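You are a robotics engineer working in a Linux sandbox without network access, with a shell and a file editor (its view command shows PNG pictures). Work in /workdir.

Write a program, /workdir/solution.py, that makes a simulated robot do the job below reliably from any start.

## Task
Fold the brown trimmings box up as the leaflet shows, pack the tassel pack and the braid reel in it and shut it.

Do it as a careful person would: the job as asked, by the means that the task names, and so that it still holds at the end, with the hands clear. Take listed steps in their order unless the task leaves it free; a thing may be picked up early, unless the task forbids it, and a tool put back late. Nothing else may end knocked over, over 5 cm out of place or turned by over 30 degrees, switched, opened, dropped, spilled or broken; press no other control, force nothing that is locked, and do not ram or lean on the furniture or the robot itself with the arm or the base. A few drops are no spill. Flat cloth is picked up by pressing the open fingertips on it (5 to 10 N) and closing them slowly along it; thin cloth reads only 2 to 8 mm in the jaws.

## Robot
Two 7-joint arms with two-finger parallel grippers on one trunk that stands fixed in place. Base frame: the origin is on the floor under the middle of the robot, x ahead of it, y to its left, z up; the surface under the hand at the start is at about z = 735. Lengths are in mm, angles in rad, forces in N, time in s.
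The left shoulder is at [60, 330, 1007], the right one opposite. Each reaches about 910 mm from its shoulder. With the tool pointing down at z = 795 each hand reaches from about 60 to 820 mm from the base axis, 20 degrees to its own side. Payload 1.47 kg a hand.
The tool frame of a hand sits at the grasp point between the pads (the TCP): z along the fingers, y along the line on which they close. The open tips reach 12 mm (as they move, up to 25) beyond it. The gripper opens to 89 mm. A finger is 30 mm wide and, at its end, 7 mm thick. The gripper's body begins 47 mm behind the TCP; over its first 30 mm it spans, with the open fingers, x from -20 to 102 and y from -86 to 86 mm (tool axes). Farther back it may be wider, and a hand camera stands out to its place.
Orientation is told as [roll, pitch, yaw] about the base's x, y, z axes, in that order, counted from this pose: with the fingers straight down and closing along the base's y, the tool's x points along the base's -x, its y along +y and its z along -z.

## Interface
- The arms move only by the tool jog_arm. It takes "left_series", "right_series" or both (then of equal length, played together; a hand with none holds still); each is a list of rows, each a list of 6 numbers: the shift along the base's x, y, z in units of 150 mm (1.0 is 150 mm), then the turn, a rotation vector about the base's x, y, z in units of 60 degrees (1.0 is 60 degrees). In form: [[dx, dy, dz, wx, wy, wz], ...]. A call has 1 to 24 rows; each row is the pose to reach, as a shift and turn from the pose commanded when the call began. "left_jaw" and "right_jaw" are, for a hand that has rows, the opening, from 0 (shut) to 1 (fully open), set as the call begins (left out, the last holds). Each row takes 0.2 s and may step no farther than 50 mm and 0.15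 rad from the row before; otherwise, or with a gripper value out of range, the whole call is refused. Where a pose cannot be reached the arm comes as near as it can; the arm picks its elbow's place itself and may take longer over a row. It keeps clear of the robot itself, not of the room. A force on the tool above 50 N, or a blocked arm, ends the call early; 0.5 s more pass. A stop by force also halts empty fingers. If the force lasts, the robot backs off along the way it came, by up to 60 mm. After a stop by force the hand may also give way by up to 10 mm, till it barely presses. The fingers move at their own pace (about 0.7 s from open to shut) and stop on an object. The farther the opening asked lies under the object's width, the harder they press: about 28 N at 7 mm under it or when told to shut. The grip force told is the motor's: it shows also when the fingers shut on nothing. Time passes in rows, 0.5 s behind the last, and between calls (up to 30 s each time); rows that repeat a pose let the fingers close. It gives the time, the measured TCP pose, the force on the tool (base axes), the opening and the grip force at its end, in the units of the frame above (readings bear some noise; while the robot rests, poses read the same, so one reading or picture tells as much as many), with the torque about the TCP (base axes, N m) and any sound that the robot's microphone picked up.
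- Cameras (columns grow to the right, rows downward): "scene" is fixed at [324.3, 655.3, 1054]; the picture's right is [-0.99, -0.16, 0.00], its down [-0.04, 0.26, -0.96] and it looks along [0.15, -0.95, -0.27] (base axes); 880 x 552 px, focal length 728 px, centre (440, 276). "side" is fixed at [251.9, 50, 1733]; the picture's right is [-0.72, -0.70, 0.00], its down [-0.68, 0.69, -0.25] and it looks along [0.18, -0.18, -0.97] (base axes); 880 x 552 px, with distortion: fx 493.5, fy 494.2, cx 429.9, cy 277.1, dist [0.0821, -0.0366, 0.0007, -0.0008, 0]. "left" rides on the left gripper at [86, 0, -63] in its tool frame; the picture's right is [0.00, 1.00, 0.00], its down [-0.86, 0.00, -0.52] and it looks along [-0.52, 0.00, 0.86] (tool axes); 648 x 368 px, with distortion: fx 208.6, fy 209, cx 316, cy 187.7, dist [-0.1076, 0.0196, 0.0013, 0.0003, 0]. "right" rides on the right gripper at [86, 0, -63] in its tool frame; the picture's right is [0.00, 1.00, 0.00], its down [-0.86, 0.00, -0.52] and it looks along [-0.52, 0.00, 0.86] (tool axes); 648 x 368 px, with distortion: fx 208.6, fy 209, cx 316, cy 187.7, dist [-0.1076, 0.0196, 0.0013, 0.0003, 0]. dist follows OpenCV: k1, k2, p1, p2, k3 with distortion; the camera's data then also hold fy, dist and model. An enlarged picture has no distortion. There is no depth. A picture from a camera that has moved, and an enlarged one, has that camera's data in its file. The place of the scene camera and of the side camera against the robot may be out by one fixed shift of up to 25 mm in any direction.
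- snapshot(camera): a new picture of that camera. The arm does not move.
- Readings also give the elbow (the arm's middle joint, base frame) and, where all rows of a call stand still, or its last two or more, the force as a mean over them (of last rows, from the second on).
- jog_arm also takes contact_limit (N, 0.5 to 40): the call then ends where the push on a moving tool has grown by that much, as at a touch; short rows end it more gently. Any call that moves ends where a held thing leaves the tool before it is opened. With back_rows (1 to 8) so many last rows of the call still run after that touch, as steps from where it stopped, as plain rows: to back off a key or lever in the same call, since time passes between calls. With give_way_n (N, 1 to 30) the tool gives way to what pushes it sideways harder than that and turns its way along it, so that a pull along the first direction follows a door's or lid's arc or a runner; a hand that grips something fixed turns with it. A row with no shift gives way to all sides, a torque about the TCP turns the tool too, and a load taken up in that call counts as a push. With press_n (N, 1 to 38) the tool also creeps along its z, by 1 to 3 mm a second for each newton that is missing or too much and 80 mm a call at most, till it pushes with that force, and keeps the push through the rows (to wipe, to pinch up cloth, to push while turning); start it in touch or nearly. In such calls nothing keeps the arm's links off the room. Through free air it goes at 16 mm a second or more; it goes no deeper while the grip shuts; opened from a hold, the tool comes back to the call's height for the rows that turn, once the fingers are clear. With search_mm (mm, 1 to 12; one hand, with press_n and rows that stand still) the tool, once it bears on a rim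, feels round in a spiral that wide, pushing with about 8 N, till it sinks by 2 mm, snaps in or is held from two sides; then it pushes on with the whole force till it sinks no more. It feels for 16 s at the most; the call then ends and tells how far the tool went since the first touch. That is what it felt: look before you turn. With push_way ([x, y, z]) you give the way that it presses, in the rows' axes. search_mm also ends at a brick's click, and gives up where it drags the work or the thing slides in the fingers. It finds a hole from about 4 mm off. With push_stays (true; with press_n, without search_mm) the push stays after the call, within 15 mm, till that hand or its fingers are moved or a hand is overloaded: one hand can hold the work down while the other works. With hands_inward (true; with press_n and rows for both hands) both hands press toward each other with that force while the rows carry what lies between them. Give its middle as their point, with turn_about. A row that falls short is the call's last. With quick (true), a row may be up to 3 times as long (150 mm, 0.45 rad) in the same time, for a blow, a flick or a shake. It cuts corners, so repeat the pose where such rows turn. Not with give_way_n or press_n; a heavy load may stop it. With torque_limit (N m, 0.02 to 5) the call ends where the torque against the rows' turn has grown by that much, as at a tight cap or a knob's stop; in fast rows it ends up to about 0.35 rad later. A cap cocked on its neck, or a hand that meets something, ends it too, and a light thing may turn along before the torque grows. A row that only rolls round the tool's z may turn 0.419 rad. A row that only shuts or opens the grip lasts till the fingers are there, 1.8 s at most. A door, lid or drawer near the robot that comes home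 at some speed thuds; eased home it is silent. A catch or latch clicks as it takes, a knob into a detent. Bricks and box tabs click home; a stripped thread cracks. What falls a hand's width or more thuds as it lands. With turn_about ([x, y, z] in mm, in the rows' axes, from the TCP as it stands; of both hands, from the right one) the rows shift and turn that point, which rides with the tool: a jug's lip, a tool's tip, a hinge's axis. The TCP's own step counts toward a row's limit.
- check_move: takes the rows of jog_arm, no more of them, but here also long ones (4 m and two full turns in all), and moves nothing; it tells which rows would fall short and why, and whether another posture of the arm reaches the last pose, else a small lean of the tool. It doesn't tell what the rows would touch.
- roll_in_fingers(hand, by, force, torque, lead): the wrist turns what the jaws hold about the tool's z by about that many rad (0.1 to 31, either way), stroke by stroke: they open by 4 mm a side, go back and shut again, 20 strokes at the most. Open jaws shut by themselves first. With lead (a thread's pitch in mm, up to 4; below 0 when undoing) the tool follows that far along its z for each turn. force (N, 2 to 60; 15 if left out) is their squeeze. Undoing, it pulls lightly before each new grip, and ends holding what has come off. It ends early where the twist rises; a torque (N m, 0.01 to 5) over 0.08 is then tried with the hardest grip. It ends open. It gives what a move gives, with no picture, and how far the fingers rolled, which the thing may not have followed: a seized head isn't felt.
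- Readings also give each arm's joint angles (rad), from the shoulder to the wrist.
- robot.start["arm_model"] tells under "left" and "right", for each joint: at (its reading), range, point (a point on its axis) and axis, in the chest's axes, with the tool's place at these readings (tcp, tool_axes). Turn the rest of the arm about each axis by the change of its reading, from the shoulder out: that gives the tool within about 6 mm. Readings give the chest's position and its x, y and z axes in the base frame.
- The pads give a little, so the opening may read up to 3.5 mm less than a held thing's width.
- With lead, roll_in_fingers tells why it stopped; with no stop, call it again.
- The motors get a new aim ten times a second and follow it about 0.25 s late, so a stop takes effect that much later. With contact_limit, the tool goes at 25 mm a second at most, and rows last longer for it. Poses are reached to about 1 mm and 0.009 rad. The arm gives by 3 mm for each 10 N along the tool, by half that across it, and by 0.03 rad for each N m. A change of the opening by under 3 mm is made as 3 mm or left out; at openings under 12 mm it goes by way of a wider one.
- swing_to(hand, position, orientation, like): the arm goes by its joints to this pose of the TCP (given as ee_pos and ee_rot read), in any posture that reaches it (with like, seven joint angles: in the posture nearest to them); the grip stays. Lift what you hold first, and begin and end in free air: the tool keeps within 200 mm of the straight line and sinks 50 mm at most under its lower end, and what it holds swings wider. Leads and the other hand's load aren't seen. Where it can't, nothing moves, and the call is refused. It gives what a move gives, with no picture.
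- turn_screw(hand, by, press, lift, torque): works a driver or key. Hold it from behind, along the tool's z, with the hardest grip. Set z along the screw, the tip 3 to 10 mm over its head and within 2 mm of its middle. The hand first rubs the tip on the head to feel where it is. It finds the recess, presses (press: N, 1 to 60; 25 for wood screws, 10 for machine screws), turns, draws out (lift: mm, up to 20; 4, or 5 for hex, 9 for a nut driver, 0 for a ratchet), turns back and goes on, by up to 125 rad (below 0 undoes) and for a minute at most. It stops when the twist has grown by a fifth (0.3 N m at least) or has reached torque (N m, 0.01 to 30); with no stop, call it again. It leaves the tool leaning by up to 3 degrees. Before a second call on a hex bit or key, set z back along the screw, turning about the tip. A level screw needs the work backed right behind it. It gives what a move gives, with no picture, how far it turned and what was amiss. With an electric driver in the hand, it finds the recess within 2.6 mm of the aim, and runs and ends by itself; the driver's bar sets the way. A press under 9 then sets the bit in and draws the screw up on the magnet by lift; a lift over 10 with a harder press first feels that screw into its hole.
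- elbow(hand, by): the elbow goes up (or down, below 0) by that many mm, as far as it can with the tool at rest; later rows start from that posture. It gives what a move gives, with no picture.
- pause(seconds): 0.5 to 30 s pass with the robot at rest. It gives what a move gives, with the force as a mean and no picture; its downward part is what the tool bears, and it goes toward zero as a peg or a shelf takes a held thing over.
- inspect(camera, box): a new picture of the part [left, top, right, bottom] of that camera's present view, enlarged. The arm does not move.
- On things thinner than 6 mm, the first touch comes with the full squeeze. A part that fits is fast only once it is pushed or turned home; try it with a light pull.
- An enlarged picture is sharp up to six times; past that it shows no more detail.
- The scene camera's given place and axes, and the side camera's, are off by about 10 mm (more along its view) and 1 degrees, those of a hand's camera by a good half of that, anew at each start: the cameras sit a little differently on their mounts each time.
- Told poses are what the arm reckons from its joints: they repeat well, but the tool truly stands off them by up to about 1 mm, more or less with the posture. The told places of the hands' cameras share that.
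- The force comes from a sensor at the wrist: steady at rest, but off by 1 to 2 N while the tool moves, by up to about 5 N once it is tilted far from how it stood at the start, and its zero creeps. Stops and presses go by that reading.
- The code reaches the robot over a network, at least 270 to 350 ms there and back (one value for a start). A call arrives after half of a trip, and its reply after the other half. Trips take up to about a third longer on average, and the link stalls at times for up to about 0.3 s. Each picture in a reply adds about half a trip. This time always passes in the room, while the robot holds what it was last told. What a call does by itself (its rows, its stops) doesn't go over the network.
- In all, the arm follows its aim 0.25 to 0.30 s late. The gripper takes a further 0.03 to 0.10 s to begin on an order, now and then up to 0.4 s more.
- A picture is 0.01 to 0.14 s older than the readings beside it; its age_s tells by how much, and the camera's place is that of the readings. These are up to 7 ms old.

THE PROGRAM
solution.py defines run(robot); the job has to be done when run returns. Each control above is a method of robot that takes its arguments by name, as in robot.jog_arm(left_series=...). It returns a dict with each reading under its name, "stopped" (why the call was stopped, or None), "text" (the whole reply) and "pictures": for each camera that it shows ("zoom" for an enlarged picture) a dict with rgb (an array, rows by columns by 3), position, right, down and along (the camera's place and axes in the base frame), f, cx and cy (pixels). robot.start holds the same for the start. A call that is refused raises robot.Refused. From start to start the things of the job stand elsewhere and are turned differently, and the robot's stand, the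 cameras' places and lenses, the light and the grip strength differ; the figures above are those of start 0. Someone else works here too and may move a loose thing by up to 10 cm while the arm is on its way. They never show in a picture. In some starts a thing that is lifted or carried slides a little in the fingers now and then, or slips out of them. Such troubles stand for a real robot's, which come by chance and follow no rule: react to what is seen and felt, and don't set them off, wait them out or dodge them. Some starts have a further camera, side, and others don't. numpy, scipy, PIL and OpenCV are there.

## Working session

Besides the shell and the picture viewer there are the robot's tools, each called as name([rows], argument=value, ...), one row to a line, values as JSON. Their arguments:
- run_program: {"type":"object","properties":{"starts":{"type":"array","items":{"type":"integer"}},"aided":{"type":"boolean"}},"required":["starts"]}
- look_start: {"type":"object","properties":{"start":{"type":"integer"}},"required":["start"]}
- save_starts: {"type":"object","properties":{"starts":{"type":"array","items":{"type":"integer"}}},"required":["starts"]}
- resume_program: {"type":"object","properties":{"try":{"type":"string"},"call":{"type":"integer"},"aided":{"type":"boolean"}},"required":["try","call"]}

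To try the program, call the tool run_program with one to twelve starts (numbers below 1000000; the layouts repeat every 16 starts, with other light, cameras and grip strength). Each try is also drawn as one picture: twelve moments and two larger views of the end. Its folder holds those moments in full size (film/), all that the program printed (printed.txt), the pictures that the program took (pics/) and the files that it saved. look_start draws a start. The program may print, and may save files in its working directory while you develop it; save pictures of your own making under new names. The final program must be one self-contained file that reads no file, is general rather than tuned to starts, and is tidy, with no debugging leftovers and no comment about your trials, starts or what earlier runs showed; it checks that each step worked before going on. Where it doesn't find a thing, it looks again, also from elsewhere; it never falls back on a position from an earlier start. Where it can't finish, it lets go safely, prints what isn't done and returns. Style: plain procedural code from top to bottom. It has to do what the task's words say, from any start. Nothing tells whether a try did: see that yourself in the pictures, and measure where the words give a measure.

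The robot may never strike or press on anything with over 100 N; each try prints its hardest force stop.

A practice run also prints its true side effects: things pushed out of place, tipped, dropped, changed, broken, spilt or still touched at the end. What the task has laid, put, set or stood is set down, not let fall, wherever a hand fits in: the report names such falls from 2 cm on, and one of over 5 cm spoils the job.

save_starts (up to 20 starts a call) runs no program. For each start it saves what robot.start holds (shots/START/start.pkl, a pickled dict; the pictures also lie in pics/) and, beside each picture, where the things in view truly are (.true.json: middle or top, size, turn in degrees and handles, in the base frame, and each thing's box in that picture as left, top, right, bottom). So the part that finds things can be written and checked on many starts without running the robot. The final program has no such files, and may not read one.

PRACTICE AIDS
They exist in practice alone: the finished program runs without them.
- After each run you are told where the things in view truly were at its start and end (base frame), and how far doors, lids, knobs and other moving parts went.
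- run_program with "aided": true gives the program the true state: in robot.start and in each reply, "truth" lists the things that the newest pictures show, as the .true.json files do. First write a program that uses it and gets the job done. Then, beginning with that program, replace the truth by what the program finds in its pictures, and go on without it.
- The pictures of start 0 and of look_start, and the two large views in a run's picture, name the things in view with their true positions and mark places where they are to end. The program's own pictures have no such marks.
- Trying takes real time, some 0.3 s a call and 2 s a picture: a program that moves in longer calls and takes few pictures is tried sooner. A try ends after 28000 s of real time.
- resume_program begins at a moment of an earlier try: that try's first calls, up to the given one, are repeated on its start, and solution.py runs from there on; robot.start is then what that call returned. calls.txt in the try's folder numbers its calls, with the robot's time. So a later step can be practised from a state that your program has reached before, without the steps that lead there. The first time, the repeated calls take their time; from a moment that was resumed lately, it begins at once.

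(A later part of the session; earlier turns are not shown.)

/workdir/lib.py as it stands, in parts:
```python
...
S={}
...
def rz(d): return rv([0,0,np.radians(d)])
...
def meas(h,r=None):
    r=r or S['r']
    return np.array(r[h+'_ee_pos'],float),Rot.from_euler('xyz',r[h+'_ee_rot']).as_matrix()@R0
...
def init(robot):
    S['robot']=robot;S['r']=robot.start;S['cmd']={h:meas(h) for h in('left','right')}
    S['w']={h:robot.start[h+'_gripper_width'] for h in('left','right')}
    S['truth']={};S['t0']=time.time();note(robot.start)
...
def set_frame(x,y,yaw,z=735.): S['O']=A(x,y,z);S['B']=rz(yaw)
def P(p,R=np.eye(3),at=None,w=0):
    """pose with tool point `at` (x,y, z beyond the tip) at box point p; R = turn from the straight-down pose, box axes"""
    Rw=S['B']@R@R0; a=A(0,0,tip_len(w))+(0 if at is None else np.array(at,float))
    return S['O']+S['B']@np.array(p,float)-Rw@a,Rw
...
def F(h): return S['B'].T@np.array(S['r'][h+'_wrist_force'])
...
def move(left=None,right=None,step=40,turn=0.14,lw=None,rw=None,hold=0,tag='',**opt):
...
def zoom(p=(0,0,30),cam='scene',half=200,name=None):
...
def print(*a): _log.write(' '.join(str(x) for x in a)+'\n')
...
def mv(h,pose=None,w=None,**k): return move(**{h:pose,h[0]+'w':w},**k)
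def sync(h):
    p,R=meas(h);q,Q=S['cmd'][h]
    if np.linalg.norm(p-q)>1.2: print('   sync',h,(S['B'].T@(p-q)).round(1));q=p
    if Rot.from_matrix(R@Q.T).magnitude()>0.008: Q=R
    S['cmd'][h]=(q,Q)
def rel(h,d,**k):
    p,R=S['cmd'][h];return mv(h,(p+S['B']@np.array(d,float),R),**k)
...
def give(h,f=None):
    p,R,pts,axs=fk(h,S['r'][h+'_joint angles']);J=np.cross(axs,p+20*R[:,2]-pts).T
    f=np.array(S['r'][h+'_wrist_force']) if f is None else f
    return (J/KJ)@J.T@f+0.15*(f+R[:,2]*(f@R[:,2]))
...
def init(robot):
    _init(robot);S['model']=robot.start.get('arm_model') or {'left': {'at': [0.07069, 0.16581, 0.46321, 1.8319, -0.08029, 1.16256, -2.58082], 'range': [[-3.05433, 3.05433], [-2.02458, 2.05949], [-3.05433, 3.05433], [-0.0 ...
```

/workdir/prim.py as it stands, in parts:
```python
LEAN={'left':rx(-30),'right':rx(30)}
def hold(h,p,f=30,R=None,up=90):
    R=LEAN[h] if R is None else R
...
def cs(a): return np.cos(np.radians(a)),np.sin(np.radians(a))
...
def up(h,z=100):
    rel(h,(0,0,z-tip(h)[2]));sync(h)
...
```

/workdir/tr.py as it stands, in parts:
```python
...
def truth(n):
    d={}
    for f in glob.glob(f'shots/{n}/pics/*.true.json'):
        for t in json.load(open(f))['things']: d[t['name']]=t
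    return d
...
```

View /workdir/v/a.png

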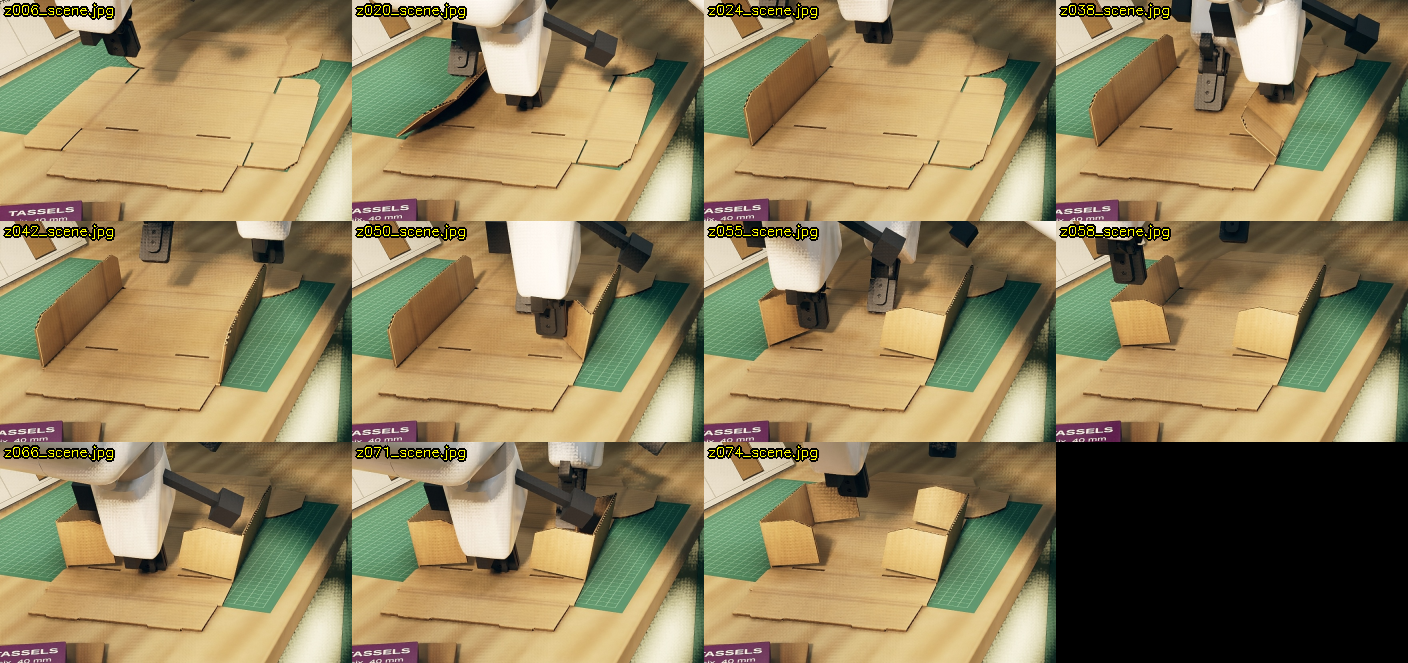

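```bash
cd /workdir && ls && cat lib.py
```

```text
e1.py
geo.pkl
geo.py
last.sh
lib.py
mk.sh
mont.py
pics
prim.py
rect.py
runs
shots
solution.py
start0
tail.py
tr.py
v
import numpy as np, json, time, cv2, pickle
from scipy.spatial.transform import Rotation as Rot
R0=np.diag([-1.,1,-1])
S={}
def rv(v): return Rot.from_rotvec(v).as_matrix()
def rx(d): return rv([np.radians(d),0,0])
def ry(d): return rv([0,np.radians(d),0])
def rz(d): return rv([0,0,np.radians(d)])
def A(*x): return np.array(x,float)
def meas(h,r=None):
    r=r or S['r']
    return np.array(r[h+'_ee_pos'],float),Rot.from_euler('xyz',r[h+'_ee_rot']).as_matrix()@R0
def tip_len(w): return -29.9+np.sqrt(55**2-(w/2-9)**2)
def init(robot):
    S['robot']=robot;S['r']=robot.start;S['cmd']={h:meas(h) for h in('left','right')}
    S['w']={h:robot.start[h+'_gripper_width'] for h in('left','right')}
    S['truth']={};S['t0']=time.time();note(robot.start)
def note(r):
    for t in r.get('truth') or []: S['truth'][t['name'].replace('brown trimmings box','').strip() or 'base']=t
LOC={'back wall':(0,-76.64),'front wall':(0,76.7),'left side':(91.5,0),'right side':(-91.5,0)}
FLAT={'inner wall':(0,138.4),'wall top':(0,131.7),'lid':(0,-131.6),'lid flap':(0,-274.8),'left lid wing':(87,-203.2),'right lid wing':(-87,-203.2),'left back ear':(119.8,-73.2),'left front ear':(119.8,73.2),'right back ear':(-119.8,-73.2),'right front ear':(-119.8,73.2)}
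def true_frame(flat=False):
    T=S['truth'];L=dict(LOC);
    if flat: L.update(FLAT)
    a=[(0,0)]+[L[k] for k in L if k in T];b=[T['base']['centre'][:2]]+[T[k]['pivot'][:2] for k in L if k in T]
    a=np.array(a);b=np.array(b);a0=a-a.mean(0);b0=b-b.mean(0)
    th=np.arctan2((a0[:,0]*b0[:,1]-a0[:,1]*b0[:,0]).sum(),(a0*b0).sum());R=rz(np.degrees(th))
    o=b.mean(0)-R[:2,:2]@a.mean(0)
    return o[0],o[1],np.degrees(th)
def set_frame(x,y,yaw,z=735.): S['O']=A(x,y,z);S['B']=rz(yaw)
def P(p,R=np.eye(3),at=None,w=0):
    """pose with tool point `at` (x,y, z beyond the tip) at box point p; R = turn from the straight-down pose, box axes"""
    Rw=S['B']@R@R0; a=A(0,0,tip_len(w))+(0 if at is None else np.array(at,float))
    return S['O']+S['B']@np.array(p,float)-Rw@a,Rw
def tip(h):
    p,R=meas(h);return S['B'].T@(p+R[:,2]*tip_len(S['r'][h+'_gripper_width'])-S['O'])
def F(h): return S['B'].T@np.array(S['r'][h+'_wrist_force'])
KNOWN=('time','left_','right_','chest','left joints allow','right joints allow','stops so far')
def show(tag,hs=('left','right')):
    r=S['r'];s=f"[{S.get('n',0)}] {r['time']:.0f}s {tag}:"
    for h in hs: s+=f" {h[0].upper()} {tip(h).round(1).tolist()} F{F(h).round(1).tolist()} w{r[h+'_gripper_width']}"
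    for h in('left','right'):
        if h not in hs and np.linalg.norm(F(h))>3: s+=f"  ({h[0].upper()} {tip(h).round(0).tolist()} F{F(h).round(0).tolist()})"
    s=s.replace(', ',',').replace('.0,',',').replace('.0]',']').replace(' w0.0','')
    ex=[l[:90] for l in r['text'].split('\n') if not l.startswith(KNOWN)]
    print(s,' | '.join(ex))
def call(name,**k):
    r=getattr(S['robot'],name)(**k);S['n']=S.get('n',0)+1;note(r)
    if 'left_ee_pos' in r: S['r']=r
    return r
def move(left=None,right=None,step=40,turn=0.14,lw=None,rw=None,hold=0,tag='',**opt):
    W={h:(w if isinstance(w,list) else [w]) for h,w in(('left',left),('right',right)) if w is not None}
    for h,w in(('left',lw),('right',rw)):
        if w is not None:
            S['w'][h]=w
            if h not in W: W[h]=[S['cmd'][h]]
    n=max(len(w) for w in W.values());rows={h:[] for h in W}
    for h in W: W[h]=[S['cmd'][h]]+W[h]+[W[h][-1]]*(n-len(W[h]))
    for i in range(n):
        d={h:(W[h][i+1][0]-W[h][i][0],Rot.from_matrix(W[h][i+1][1]@W[h][i][1].T).as_rotvec()) for h in W}
        m=int(np.ceil(max(max(np.linalg.norm(a)/step,np.linalg.norm(b)/turn,1e-6) for a,b in d.values())))
        for h in W: rows[h]+=[(W[h][i][0]+d[h][0]*j/m,rv(d[h][1]*j/m)@W[h][i][1]) for j in range(1,m+1)]
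    for h in W: rows[h]+=[rows[h][-1]]*hold
    N=len(rows[h])
    for a in range(0,N,24):
        k=dict(opt)
        for h in W:
            p,R=S['cmd'][h]
            k[h+'_series']=[list((q-p)/150)+list(Rot.from_matrix(Q@R.T).as_rotvec()/np.radians(60)) for q,Q in rows[h][a:a+24]]
            if a==0 and {'left':lw,'right':rw}[h] is not None: k[h+'_jaw']=float(np.clip(S['w'][h]/89,0,1))
        r=call('jog_arm',**k)
        for h in W: S['cmd'][h]=meas(h) if r['stopped'] or h+' hand out of reach' in r['text'] or 'press_n' in opt else rows[h][a:a+24][-1]
        show(tag,list(W))
        if r['stopped']:
            if 'passed its limit' in r['text'] or 'blocked' in r['text']: raise SystemError('stop')
            break
    return r
def swing(h,pose,like=None):
    e=Rot.from_matrix(pose[1]@R0.T).as_euler('xyz');k={'like':list(map(float,like))} if like is not None else {}
    r=call('swing_to',hand=h,position=list(map(float,pose[0])),orientation=list(map(float,e)),**k)
    S['cmd'][h]=meas(h) if r['stopped'] else pose;show('swing',[h]);return r
def angles(r=None):
    T={t['name'].replace('brown trimmings box','').strip() or 'base':t for t in (r.get('truth') or [])}
    s=' '.join(f"{k}={t['now']}" for k,t in sorted(T.items()) if 'now' in t and abs(t['now'])>0.5)
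    if 'base' in T: s+=f" base={T['base']['centre']} {T['base']['yaw']} tilt {T['base']['tilt']}"
    print('     ',s)
def zoom(p=(0,0,30),cam='scene',half=200,name=None):
    c=S.setdefault('cams',{}).get(cam)
    if c is None or cam in('left','right'):
        c=S['robot'].start['pictures'].get(cam) if cam not in('left','right') else None
        if c is None: c=call('snapshot',camera=cam)['pictures'][cam]
        S['cams'][cam]=c
    d=S['O']+S['B']@np.array(p,float)-c['position'];z=d@c['along'];H,Wd=c['rgb'].shape[:2]
    x=c['cx']+c['f']*(d@c['right'])/z;y=c['cy']+c['f']*(d@c['down'])/z;a=min(half*c['f']/z,Wd/2);b=a*H/Wd
    x=np.clip(x,a,Wd-a);y=np.clip(y,b,H-b)
    r=call('inspect',camera=cam,box=[int(x-a),int(y-b),int(x+a),int(y+b)])
    cv2.imwrite(f"z{S['n']:03d}_{name or cam}.jpg",r['pictures']['zoom']['rgb'][...,::-1]);angles(r);return r
_log=open('log.txt','w',buffering=1)
def print(*a): _log.write(' '.join(str(x) for x in a)+'\n')
Z=A(0,0,1)
def lean(e,phi): return rv(np.cross(e,Z)*np.radians(phi))
def T(h): return (S['B'].T@np.array(S['r'][h+'_wrist_torque'])).round(2).tolist()
def mv(h,pose=None,w=None,**k): return move(**{h:pose,h[0]+'w':w},**k)
def sync(h):
    p,R=meas(h);q,Q=S['cmd'][h]
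    if np.linalg.norm(p-q)>1.2: print('   sync',h,(S['B'].T@(p-q)).round(1));q=p
    if Rot.from_matrix(R@Q.T).magnitude()>0.008: Q=R
    S['cmd'][h]=(q,Q)
def rel(h,d,**k):
    p,R=S['cmd'][h];return mv(h,(p+S['B']@np.array(d,float),R),**k)
def press(h,f,d=(0,0,-1),hold=4,**k):
    d=np.array(d,float);return mv(h,S['cmd'][h],hold=hold,press_n=f,push_way=list(S['B']@d/np.linalg.norm(d)),**k)
def fk(h,q):
    m=S['model'][h];R=np.eye(3);t=np.zeros(3);pts=[];axs=[]
    for a,p,d in zip(np.array(m['axis']),np.array(m['point']),np.array(q)-m['at']):
        pts.append(R@p+t);axs.append(R@a);Q=rv(a/np.linalg.norm(a)*d);t=t+R@(p-Q@p);R=R@Q
    c=A(0,0,1007)
    return R@np.array(m['tcp'])+t+c,R@np.array(m['tool_axes']).T,np.array(pts)+c,np.array(axs)
KJ=A(1500,1500,1000,1000,1000,800,800)*1e3
def give(h,f=None):
    p,R,pts,axs=fk(h,S['r'][h+'_joint angles']);J=np.cross(axs,p+20*R[:,2]-pts).T
    f=np.array(S['r'][h+'_wrist_force']) if f is None else f
    return (J/KJ)@J.T@f+0.15*(f+R[:,2]*(f@R[:,2]))
_press=press
def press(h,*a,**k):
    Q=S['cmd'][h][1];r=_press(h,*a,**k);p,R=meas(h);S['cmd'][h]=(p-give(h),Q);return r
_init=init
def init(robot):
    _init(robot);S['model']=robot.start.get('arm_model') or {'left': {'at': [0.07069, 0.16581, 0.46321, 1.8319, -0.08029, 1.16256, -2.58082], 'range': [[-3.05433, 3.05433], [-2.02458, 2.05949], [-3.05433, 3.05433], [-0.05236, 3.15905], [-3.05433, 3.05433], [-1.65806, 3.10669], [-3.05433, 3.05433]], 'point': [[60.0, 330.0, 0.0], [60.0, 330.0, 0.0], [108.2, 326.6, 289.0], [152.8, 299.9, 281.2], [448.3, 121.8, 216.1], [448.3, 121.8, 216.1], [512.7, 81.4, 119.1]], 'axis': [[0.0, 0.0, -1.0], [0.0707, 0.9975, 0.0], [-0.1646, 0.0117, -0.9863], [0.5028, 0.8612, -0.0737], [-0.7773, 0.4879, 0.3972], [0.5316, 0.847, -0.0001], [0.0003, -0.0001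, 1.0]], 'slides': [False, False, False, False, False, False, False], 'tcp': [512.6, 81.4, -30.7], 'tool_axes': [[-1.0, -0.0003, 0.0003], [-0.0003, 1.0, 0.0001], [-0.0003, 0.0001, -1.0]]}, 'right': {'at': [-0.97791, -0.66113, 0.69516, 2.1869, 0.40177, 1.49557, 2.71503], 'range': [[-3.05433, 3.05433], [-2.02458, 2.05949], [-3.05433, 3.05433], [-0.05236, 3.15905], [-3.05433, 3.05433], [-1.65806, 3.10669], [-3.05433, 3.05433]], 'point': [[60.0, -330.0, 0.0], [60.0, -330.0, 0.0], [-40.5, -180.8, 231.3], [5.2, -188.4, 256.0], [333.5, -304.0, 302.6], [333.5, -304.0, 302.6], [402.9, -335.8, 205.9]], 'axis': [[0.0, 0.0, 1.0], [0.8294, 0.5587, 0.0], [-0.343, 0.5092, 0.7893], [0.3545, 0.8484, -0.3932], [0.9082, -0.4125, -0.0713], [0.4133, 0.9106, -0.0034], [0.0021, -0.0047, -1.0]], 'slides': [False, False, False, False, False, False, False], 'tcp': [403.2, -336.5, 56.1], 'tool_axes': [[-1.0, -0.0004, -0.0021], [-0.0004, 1.0, -0.0047], [0.0021, -0.0047, -1.0]]}}
```

```bash
cd /workdir && cat prim.py e1.py tail.py mk.sh last.sh mont.py tr.py; ls runs; ls runs/015_start4; tail -30 runs/015_start4/log.txt
```

```text
LEAN={'left':rx(-30),'right':rx(30)}
def hold(h,p,f=30,R=None,up=90):
    R=LEAN[h] if R is None else R
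    mv(h,P((p[0],p[1],up),R),w=0);sync(h);mv(h,P((p[0],p[1],7),R));press(h,f,hold=5,tag='hold',push_stays=True)
def reach(h,pose,n=2,tag='reach'):
    for i in range(n):
        e=pose[0]-meas(h)[0]
        if np.linalg.norm(e)<1: break
        mv(h,(S['cmd'][h][0]+e,pose[1]),tag=tag)
def lift(h,H,e,L,R,at,f=12,top=50,up=40):
    H=np.array(H,float);e=np.array(e,float);B=S['B']
    Q=lambda d,z: P(H+e*d+Z*z,R,at)
    mv(h,Q(L+4,up),w=0);sync(h);mv(h,Q(L+4,4))
    press(h,3,tag='down',hold=3)
    press(h,f,-e-0.25*Z,tag='edge',hold=6)
    H=H+e*((B.T@(meas(h)[0]-Q(L,0)[0]))@e)
    p,Rc=S['cmd'][h];c=lambda t:B@(e*np.cos(np.radians(t))+Z*np.sin(np.radians(t)))
    mv(h,[(p+L*(c(t)-c(0)),Rc) for t in np.linspace(0,top,13)[1:]],tag='arc')
    return Q
def cs(a): return np.cos(np.radians(a)),np.sin(np.radians(a))
def over(h,Q,L,a,top=55,lap=17):
    c,s=cs(top-23)
    mv(h,[Q(L+4,L*cs(top)[1]-6),Q(L+4,L*s-lap)],tag='off');sync(h)
    mv(h,[Q(L*cs(t)[0]+1.4,L*cs(t)[1]-lap+2) for t in np.linspace(top-23,90,9)],tag='up')
def arcpts(Q,r,a0,a1,n=None):
    n=n or int(abs(a1-a0)/8)+2
    return [Q(r*cs(t)[0]+1.4*cs(t)[1],1.4+r*cs(t)[1]-1.4*cs(t)[0]) for t in np.linspace(a0,a1,n)]
def obs(p=(0,0,30),half=200):
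    for k in list(S['truth']):
        if k in LOC: del S['truth'][k]
    zoom(p,'scene',half);set_frame(*true_frame());print('      frame',S['O'][:2].round(1),round(true_frame()[2],1))
def up(h,z=100):
    rel(h,(0,0,z-tip(h)[2]));sync(h)
def drag(x,y,yaw):
    pts={'left':(0,100),'right':(0,-170)}
    Pz=lambda z:{h:P((*pts[h],z),LEAN[h]) for h in pts}
    move(**Pz(100),lw=0,rw=0);move(**Pz(8));move(**Pz(1),step=2,tag='press')
    a=A(*S['O'][:2],np.degrees(np.arctan2(S['B'][1,0],S['B'][0,0])));W={'left':[],'right':[]}
    for t in np.linspace(0,1,9)[1:]:
        set_frame(*(a+(A(x,y,yaw)-a)*t))
        for h,p in Pz(1).items(): W[h].append(p)
    move(**W,step=8,tag='drag');move(**Pz(100))
def side(s):
    h,o=('right','left') if s>0 else('left','right');v=-20*s
    move(**{h:P((s*166,v,100),LEAN[h]),o:P((-s*10,v/2,100),LEAN[o])})
    hold(o,(-s*10,v/2))
    Q=lift(h,(91.5*s,v,0),(s,0,0),55.3,LEAN[h],(15*s,0,0),top=55)
    mv(h,[Q(60,42),Q(60,11)],tag='off');sync(h)
    mv(h,[Q(55.3*cs(t)[0]+1.4,55.3*cs(t)[1]-13) for t in np.linspace(27,90,9)],tag='up')
    Q2=lambda d,z:Q(d,z+2.5)
    mv(h,arcpts(Q2,42,90,148),tag='over');call('pause',seconds=8);zoom()
    mv(h,arcpts(Q2,42,148,70,5));up(h);up(o)
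def ear(s,f,a=145):
    h='left' if f>0 else 'right';R=rx(-15*f)
    def E(t,z=20):
        c,n=cs(t);r=np.interp(t,[90,140],[38,48]);k=1.4+15*abs(c)+5*abs(n)
        return P((s*(91.5-r*n+k*c),f*(73.2+r*c+k*n),z),R)
    mv(h,[E(-25,90),E(-25)]);sync(h)
    mv(h,[E(t) for t in np.linspace(-25,a,18)],tag=f'ear {s} {f}');call('pause',seconds=6);zoom()
    mv(h,[E(t) for t in np.linspace(a,60,7)]+[E(60,90)])
def run(robot):
    init(robot);set_frame(385.61,-117.07,13.24)
    drag(440,-110,0);obs()
    side(1);obs();side(-1);obs()
    move(left=P((-100,120,100),rx(-15)));hold('right',(0,-55),20)
    ear(-1,1);ear(1,1);up('right');obs()
    move(right=P((100,-120,100),rx(15)));hold('left',(0,55),20)
    ear(1,-1,150);ear(-1,-1,150);up('left');obs()
    print(time.time()-S['t0'])
_run=run
def run(robot):
    try: _run(robot)
    except Exception as e:
        import traceback;print('EXC',traceback.format_exc()[-700:] if not isinstance(e,SystemError) else e)
        zoom((0,0,40),'scene',200)
cat lib.py prim.py ${1:-e1.py} tail.py > solution.py
d=$(ls -d runs/* | tail -1); cat $d/log.txt | grep -v "s : "; rm -f v/a.png; python3 mont.py v/a.png ${1:-4} ${2:-0.45} $d/z*.jpg
import sys,cv2,numpy as np
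def mont(files,out,cols=2,scale=1.0,labels=None):
    ims=[cv2.imread(f) if isinstance(f,str) else f for f in files]
    ims=[cv2.resize(i,None,fx=scale,fy=scale,interpolation=cv2.INTER_AREA if scale<1 else cv2.INTER_CUBIC) for i in ims]
    h=max(i.shape[0] for i in ims); w=max(i.shape[1] for i in ims)
    rows=(len(ims)+cols-1)//cols
    M=np.zeros((rows*h,cols*w,3),np.uint8)
    for k,i in enumerate(ims):
        r,c=divmod(k,cols); M[r*h:r*h+i.shape[0],c*w:c*w+i.shape[1]]=i
        l=labels[k] if labels else (files[k].split('/')[-1] if isinstance(files[k],str) else str(k))
        cv2.putText(M,l,(c*w+4,r*h+14),0,0.45,(0,0,0),3);cv2.putText(M,l,(c*w+4,r*h+14),0,0.45,(0,255,255),1)
    cv2.imwrite(out,M)
if __name__=='__main__':
    mont(sys.argv[4:],sys.argv[1],int(sys.argv[2]),float(sys.argv[3]))
import json,glob,pickle,sys
def truth(n):
    d={}
    for f in glob.glob(f'shots/{n}/pics/*.true.json'):
        for t in json.load(open(f))['things']: d[t['name']]=t
    return d
if __name__=='__main__':
  for n in range(16):
    d=truth(n); s=pickle.load(open(f'shots/{n}/start.pkl','rb'))
    print('==',n, s['left_ee_pos'],s['right_ee_pos'],s['chest position'], s['pictures']['scene']['position'], s['pictures'].get('side',{}).get('position'))
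    for k,t in d.items():
        if 'moves' not in t: print('  ',k,{a:b for a,b in t.items() if a not in('name','box')})
    print('   ',[k.replace('brown trimmings box ','') for k,t in d.items() if 'moves' in t])
002_start9
003_start2
004_start4
005_start4
006_start4
007_start4
008_start4
009_start4
010_start4
011_start4
012_start4
013_start4
014_start4
015_start4
calls.txt
film
film.png
log.txt
pics
printed.txt
solution.py
z006_scene.jpg
z020_scene.jpg
z024_scene.jpg
z038_scene.jpg
z042_scene.jpg
z050_scene.jpg
z055_scene.jpg
z058_scene.jpg
z066_scene.jpg
z071_scene.jpg
z074_scene.jpg
[48] 102s ear -1 1: L [-50.9,43.1,19.5] F[0.3,0.7,-0.4]  (R [1,-54,4] F[-5,-4,20]) 
      left side=82.8 right back ear=-0.6 right front ear=143.7 right side=79.6 base=[422.0, -114.0, 736.0] -173.0 tilt 0
[51] 112s : L [-64.5,103.5,89.5] F[0.3,-0.1,-0.6]  (R [1,-54,4] F[-4,-4,20]) 
[52] 115s : L [123.8,99.2,19.8] F[0.3,0.2,-0.5]  (R [1,-54,4] F[-4,-3,20]) 
   sync left [ 0.8 -1.2 -0.2]
[53] 119s ear 1 1: L [50.2,44,19.9] F[-0.1,0.5,-0.4]  (R [1,-54,4] F[-4,-3,20]) 
      left front ear=141.7 left side=81.0 right back ear=-0.6 right front ear=84.6 right side=78.3 base=[422.0, -113.0, 736.0] -173.0 tilt 0
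[56] 129s : L [65.7,105,89.6] F[0.2,0.1,-0.6]  (R [2,-54,3] F[-3,-3,19]) 
[57] 131s : R [-0.6,-55.7,92.5] F[-0.8,-1.3,1.2] 
   sync right [-0.4 -1.5 -0.7]
      left front ear=83.5 left side=79.3 right back ear=-0.6 right front ear=84.6 right side=78.3 base=[422.0, -114.0, 736.0] -173.0 tilt 0
      frame [ 421.6 -114.2] 6.5
[59] 133s : R [101.3,-119.7,99.8] F[-0.6,-0.8,0.4] 
[60] 134s : L [0.1,56.5,89.3] F[0.5,0.6,-1] 
   sync left [ 0.2  1.4 -0.6]
[61] 136s : L [-0.6,55.5,7.3] F[0.3,0.2,-0.5] 
[62] 138s hold: L [-0.6,54.8,3.6] F[-2,8.5,19.8] 
[63] 141s : R [123.7,-100.4,19] F[-0.5,-0.7,0.3]  (L [-0,54,4] F[-2,8,20]) 
[64] 146s ear 1 -1: R [53.2,-39.5,19.1] F[-1,-1.4,0.4]  (L [-0,54,4] F[-1,7,19]) 
      left back ear=148.5 left front ear=83.5 left side=79.5 right back ear=-0.6 right front ear=84.6 right side=78.3 base=[422.0, -116.0, 736.0] -174.0 tilt 0
[67] 156s : R [65.5,-104,89.7] F[-0.8,-0.5,0.2]  (L [-0,53,4] F[-1,5,20]) 
[68] 159s : R [-123,-100.2,19.6] F[-0.6,-0.4,0.5]  (L [-0,53,4] F[-1,4,19]) 
[69] 163s ear -1 -1: R [-51.8,-39.9,20.2] F[-0.3,-1.4,0.5]  (L [-0,53,4] F[-0,5,20]) 
      left back ear=88.0 left front ear=83.5 left side=79.2 right back ear=147.6 right front ear=84.5 right side=79.5 base=[422.0, -116.0, 736.0] -174.0 tilt 0
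[72] 174s : R [-64.5,-103.6,89.8] F[-0.9,-0.5,0.3]  (L [-0,53,4] F[-1,6,21]) 
[73] 175s : L [-0.5,55.6,88.6] F[0.2,0.2,-0.3] 
   sync left [ 0.6  1.3 -2.1]
      left back ear=87.9 left front ear=83.5 left side=79.2 right back ear=87.2 right front ear=84.5 right side=78.9 base=[422.0, -115.0, 736.0] -173.0 tilt 0
      frame [ 421.8 -115.4] 6.5
332.0860993862152
```

View /workdir/runs/015_start4/film.png

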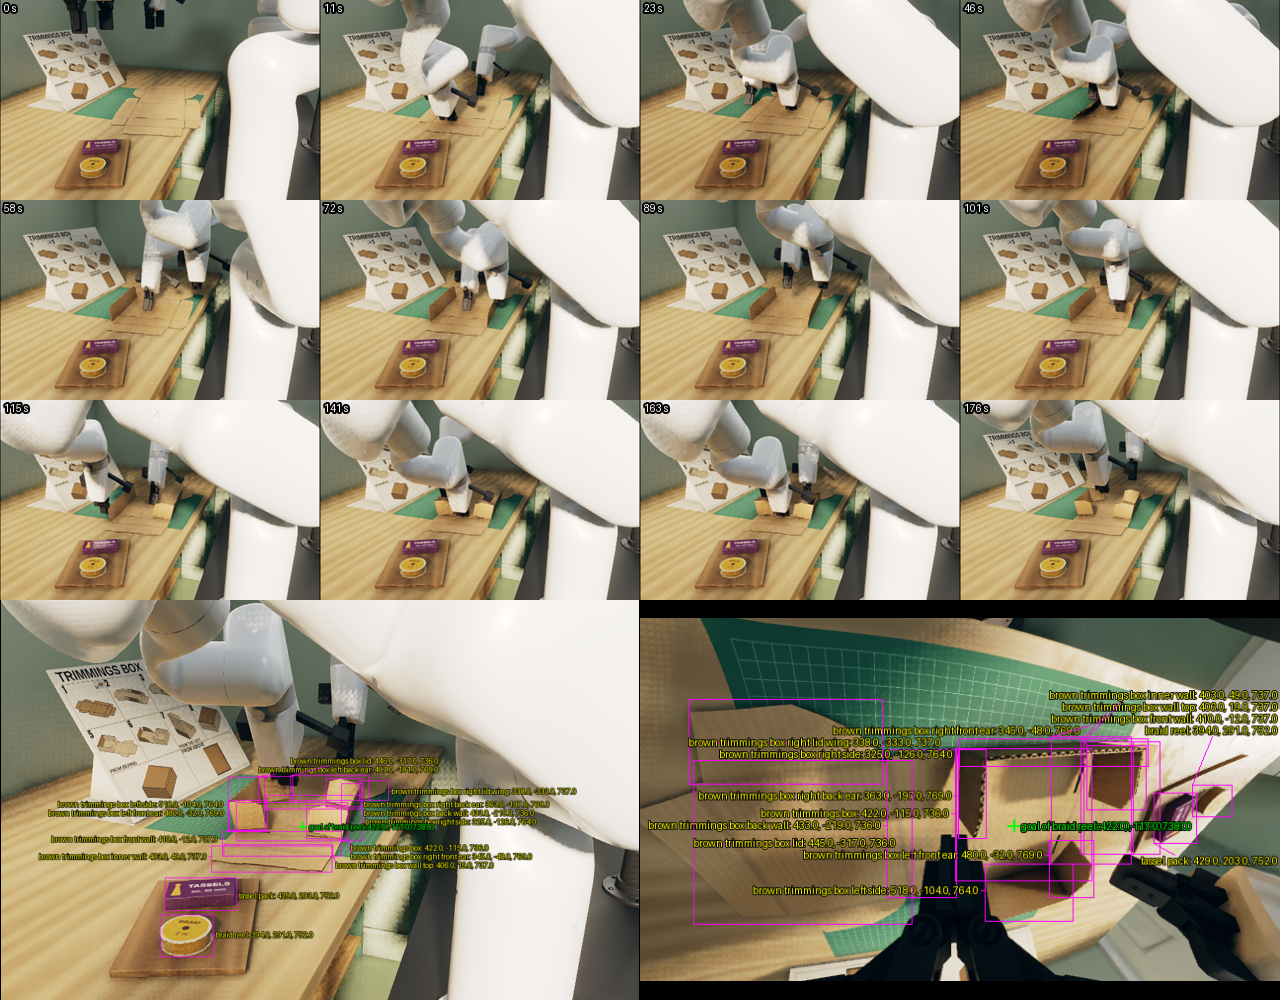

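View /workdir/runs/015_start4/z074_scene.jpg

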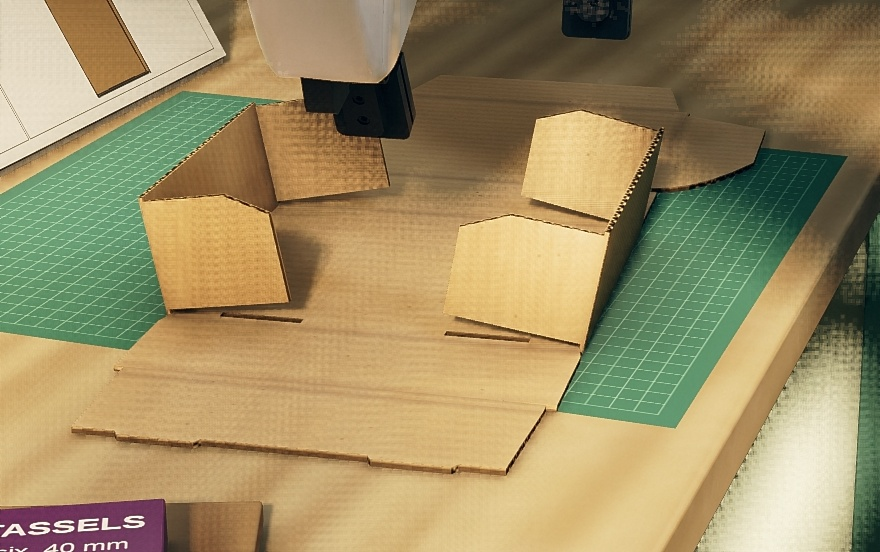

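```bash
cd /workdir && python3 -c "
from tr import *
d=truth(4)
for k,t in d.items(): print(k,{a:b for a,b in t.items() if a not in('name','box')})
"; cat runs/015_start4/printed.txt | head -30; ls v
```

```text
brown trimmings box {'centre': [386.0, -117.0, 736.0], 'size': [183.0, 153.0, 3.0], 'yaw': -167.0, 'tilt': 0, 'foot_top_z': [735.0, 738.0]}
tassel pack {'centre': [429.0, 203.0, 752.0], 'size': [85.0, 45.0, 16.0], 'yaw': -153.0, 'tilt': 0, 'foot_top_z': [744.0, 760.0]}
brown trimmings box inside {'top': [386.0, -119.0, 738.0], 'size': [156.0, 116.0], 'yaw': -167.0}
braid reel {'centre': [394.0, 291.0, 752.0], 'size': [56.0, 56.0, 17.0], 'yaw': -169.0, 'tilt': 0, 'foot_top_z': [744.0, 761.0]}
brown trimmings box back wall {'centre': [410.0, -218.0, 736.0], 'moves': 'turns', 'axis': [-0.97, -0.23, 0.0], 'pivot': [403.0, -191.0, 736.0], 'now': -0.0, 'shut_open': [90.0, 0.0]}
brown trimmings box left back ear {'centre': [525.0, -190.0, 736.0], 'handles': [[520.0, -214.0, 736.0]], 'moves': 'turns', 'axis': [-0.97, -0.23, 0.0], 'pivot': [519.0, -161.0, 736.0], 'now': 0.0, 'shut_open': [90.0, 0.0]}
trimmings board {'centre': [412.0, 245.0, 739.0], 'size': [140.0, 200.0, 9.0], 'yaw': -159.0, 'tilt': 0, 'foot_top_z': [735.0, 744.0]}
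brown trimmings box left side {'centre': [502.0, -90.0, 736.0], 'moves': 'turns', 'axis': [0.23, -0.97, 0.0], 'pivot': [475.0, -96.0, 736.0], 'now': -0.0, 'shut_open': [90.0, 0.0]}
brown trimmings box lid {'centre': [432.0, -315.0, 736.0], 'moves': 'turns', 'axis': [-0.97, -0.23, 0.0], 'pivot': [416.0, -245.0, 736.0], 'now': 0.0, 'shut_open': [90.0, 0.0]}
brown trimmings box right back ear {'centre': [294.0, -244.0, 736.0], 'handles': [[303.0, -265.0, 736.0]], 'moves': 'turns', 'axis': [-0.97, -0.23, 0.0], 'pivot': [286.0, -216.0, 736.0], 'now': 0.0, 'shut_open': [90.0, 0.0]}
brown trimmings box left lid wing {'centre': [538.0, -293.0, 736.0], 'handles': [[559.0, -302.0, 736.0]], 'moves': 'turns', 'axis': [0.23, -0.97, 0.0], 'pivot': [517.0, -295.0, 736.0], 'now': 0.0, 'shut_open': [90.0, 0.0]}
brown trimmings box right side {'centre': [270.0, -144.0, 736.0], 'moves': 'turns', 'axis': [-0.23, 0.97, 0.0], 'pivot': [297.0, -138.0, 736.0], 'now': -0.0, 'shut_open': [90.0, 0.0]}
brown trimmings box right lid wing {'centre': [328.0, -343.0, 736.0], 'handles': [[314.0, -360.0, 736.0]], 'moves': 'turns', 'axis': [-0.23, 0.97, 0.0], 'pivot': [348.0, -335.0, 736.0], 'now': 0.0, 'shut_open': [90.0, 0.0]}
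brown trimmings box front wall {'centre': [362.0, -15.0, 736.0], 'moves': 'turns', 'axis': [0.97, 0.23, 0.0], 'pivot': [368.0, -42.0, 736.0], 'now': -0.0, 'shut_open': [90.0, 0.0]}
brown trimmings box left front ear {'centre': [478.0, 10.0, 736.0], 'handles': [[463.0, 30.0, 736.0]], 'moves': 'turns', 'axis': [0.97, 0.23, 0.0], 'pivot': [486.0, -18.0, 736.0], 'now': -0.0, 'shut_open': [90.0, 0.0]}
brown trimmings box wall top {'centre': [355.0, 15.0, 736.0], 'moves': 'turns', 'axis': [0.97, 0.23, 0.0], 'pivot': [356.0, 11.0, 736.0], 'now': -0.0, 'shut_open': [90.0, 0.0]}
a.png
b.png
```

```bash
cd /workdir && cat >> prim.py <<'E'
def roll(h,d):
    n=int(np.ceil(abs(d)/150))
    for i in range(n):
        p,R=S['cmd'][h];mv(h,(p,R@rz(-d/n)),turn=0.4,tag='roll')
def resume(robot,*fr):
    init(robot);set_frame(*fr)
    for h in('left','right'):
        p,R=meas(h)
        if np.linalg.norm(F(h))>3: S['cmd'][h]=(p-give(h),R)
def rollpt(g,r=42,u=0,R=rz(270)):
    c,s=cs(g)
    return P((u,73.35+r*c+4.75*s+15*np.clip((180-g)/25,-1,1),55+r*s-4.75*c),R)
E
cat > e1.py <<'E'
def run(robot):
    resume(robot,421.8,-115.4,6.5);h='left';R=rz(270)
    move(left=P((0,200,110)),right=P((0,-35,100),LEAN['right']));roll(h,270)
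    hold('right',(0,-35))
    Q=lift(h,(0,76.7,0),(0,1,0),115.1,R,(-15,0,0),f=8,top=45);zoom()
    mv(h,[Q(122,75),Q(122,15)],tag='off');sync(h);zoom()
    mv(h,[Q(115*cs(t)[0]+1.4,115*cs(t)[1]-18) for t in np.linspace(18,90,12)],tag='up');zoom()
    for a,b in((90,120),(120,155),(155,180),(180,205),(205,230),(230,250),(250,262),(262,270),(270,276)):
        mv(h,[rollpt(g) for g in np.linspace(a,b,5)],tag=f'roll {b}');zoom(cam='side')
    rel(h,(0,-20,0));up(h);zoom()
E
sh mk.sh
```

```text
(no output)
```

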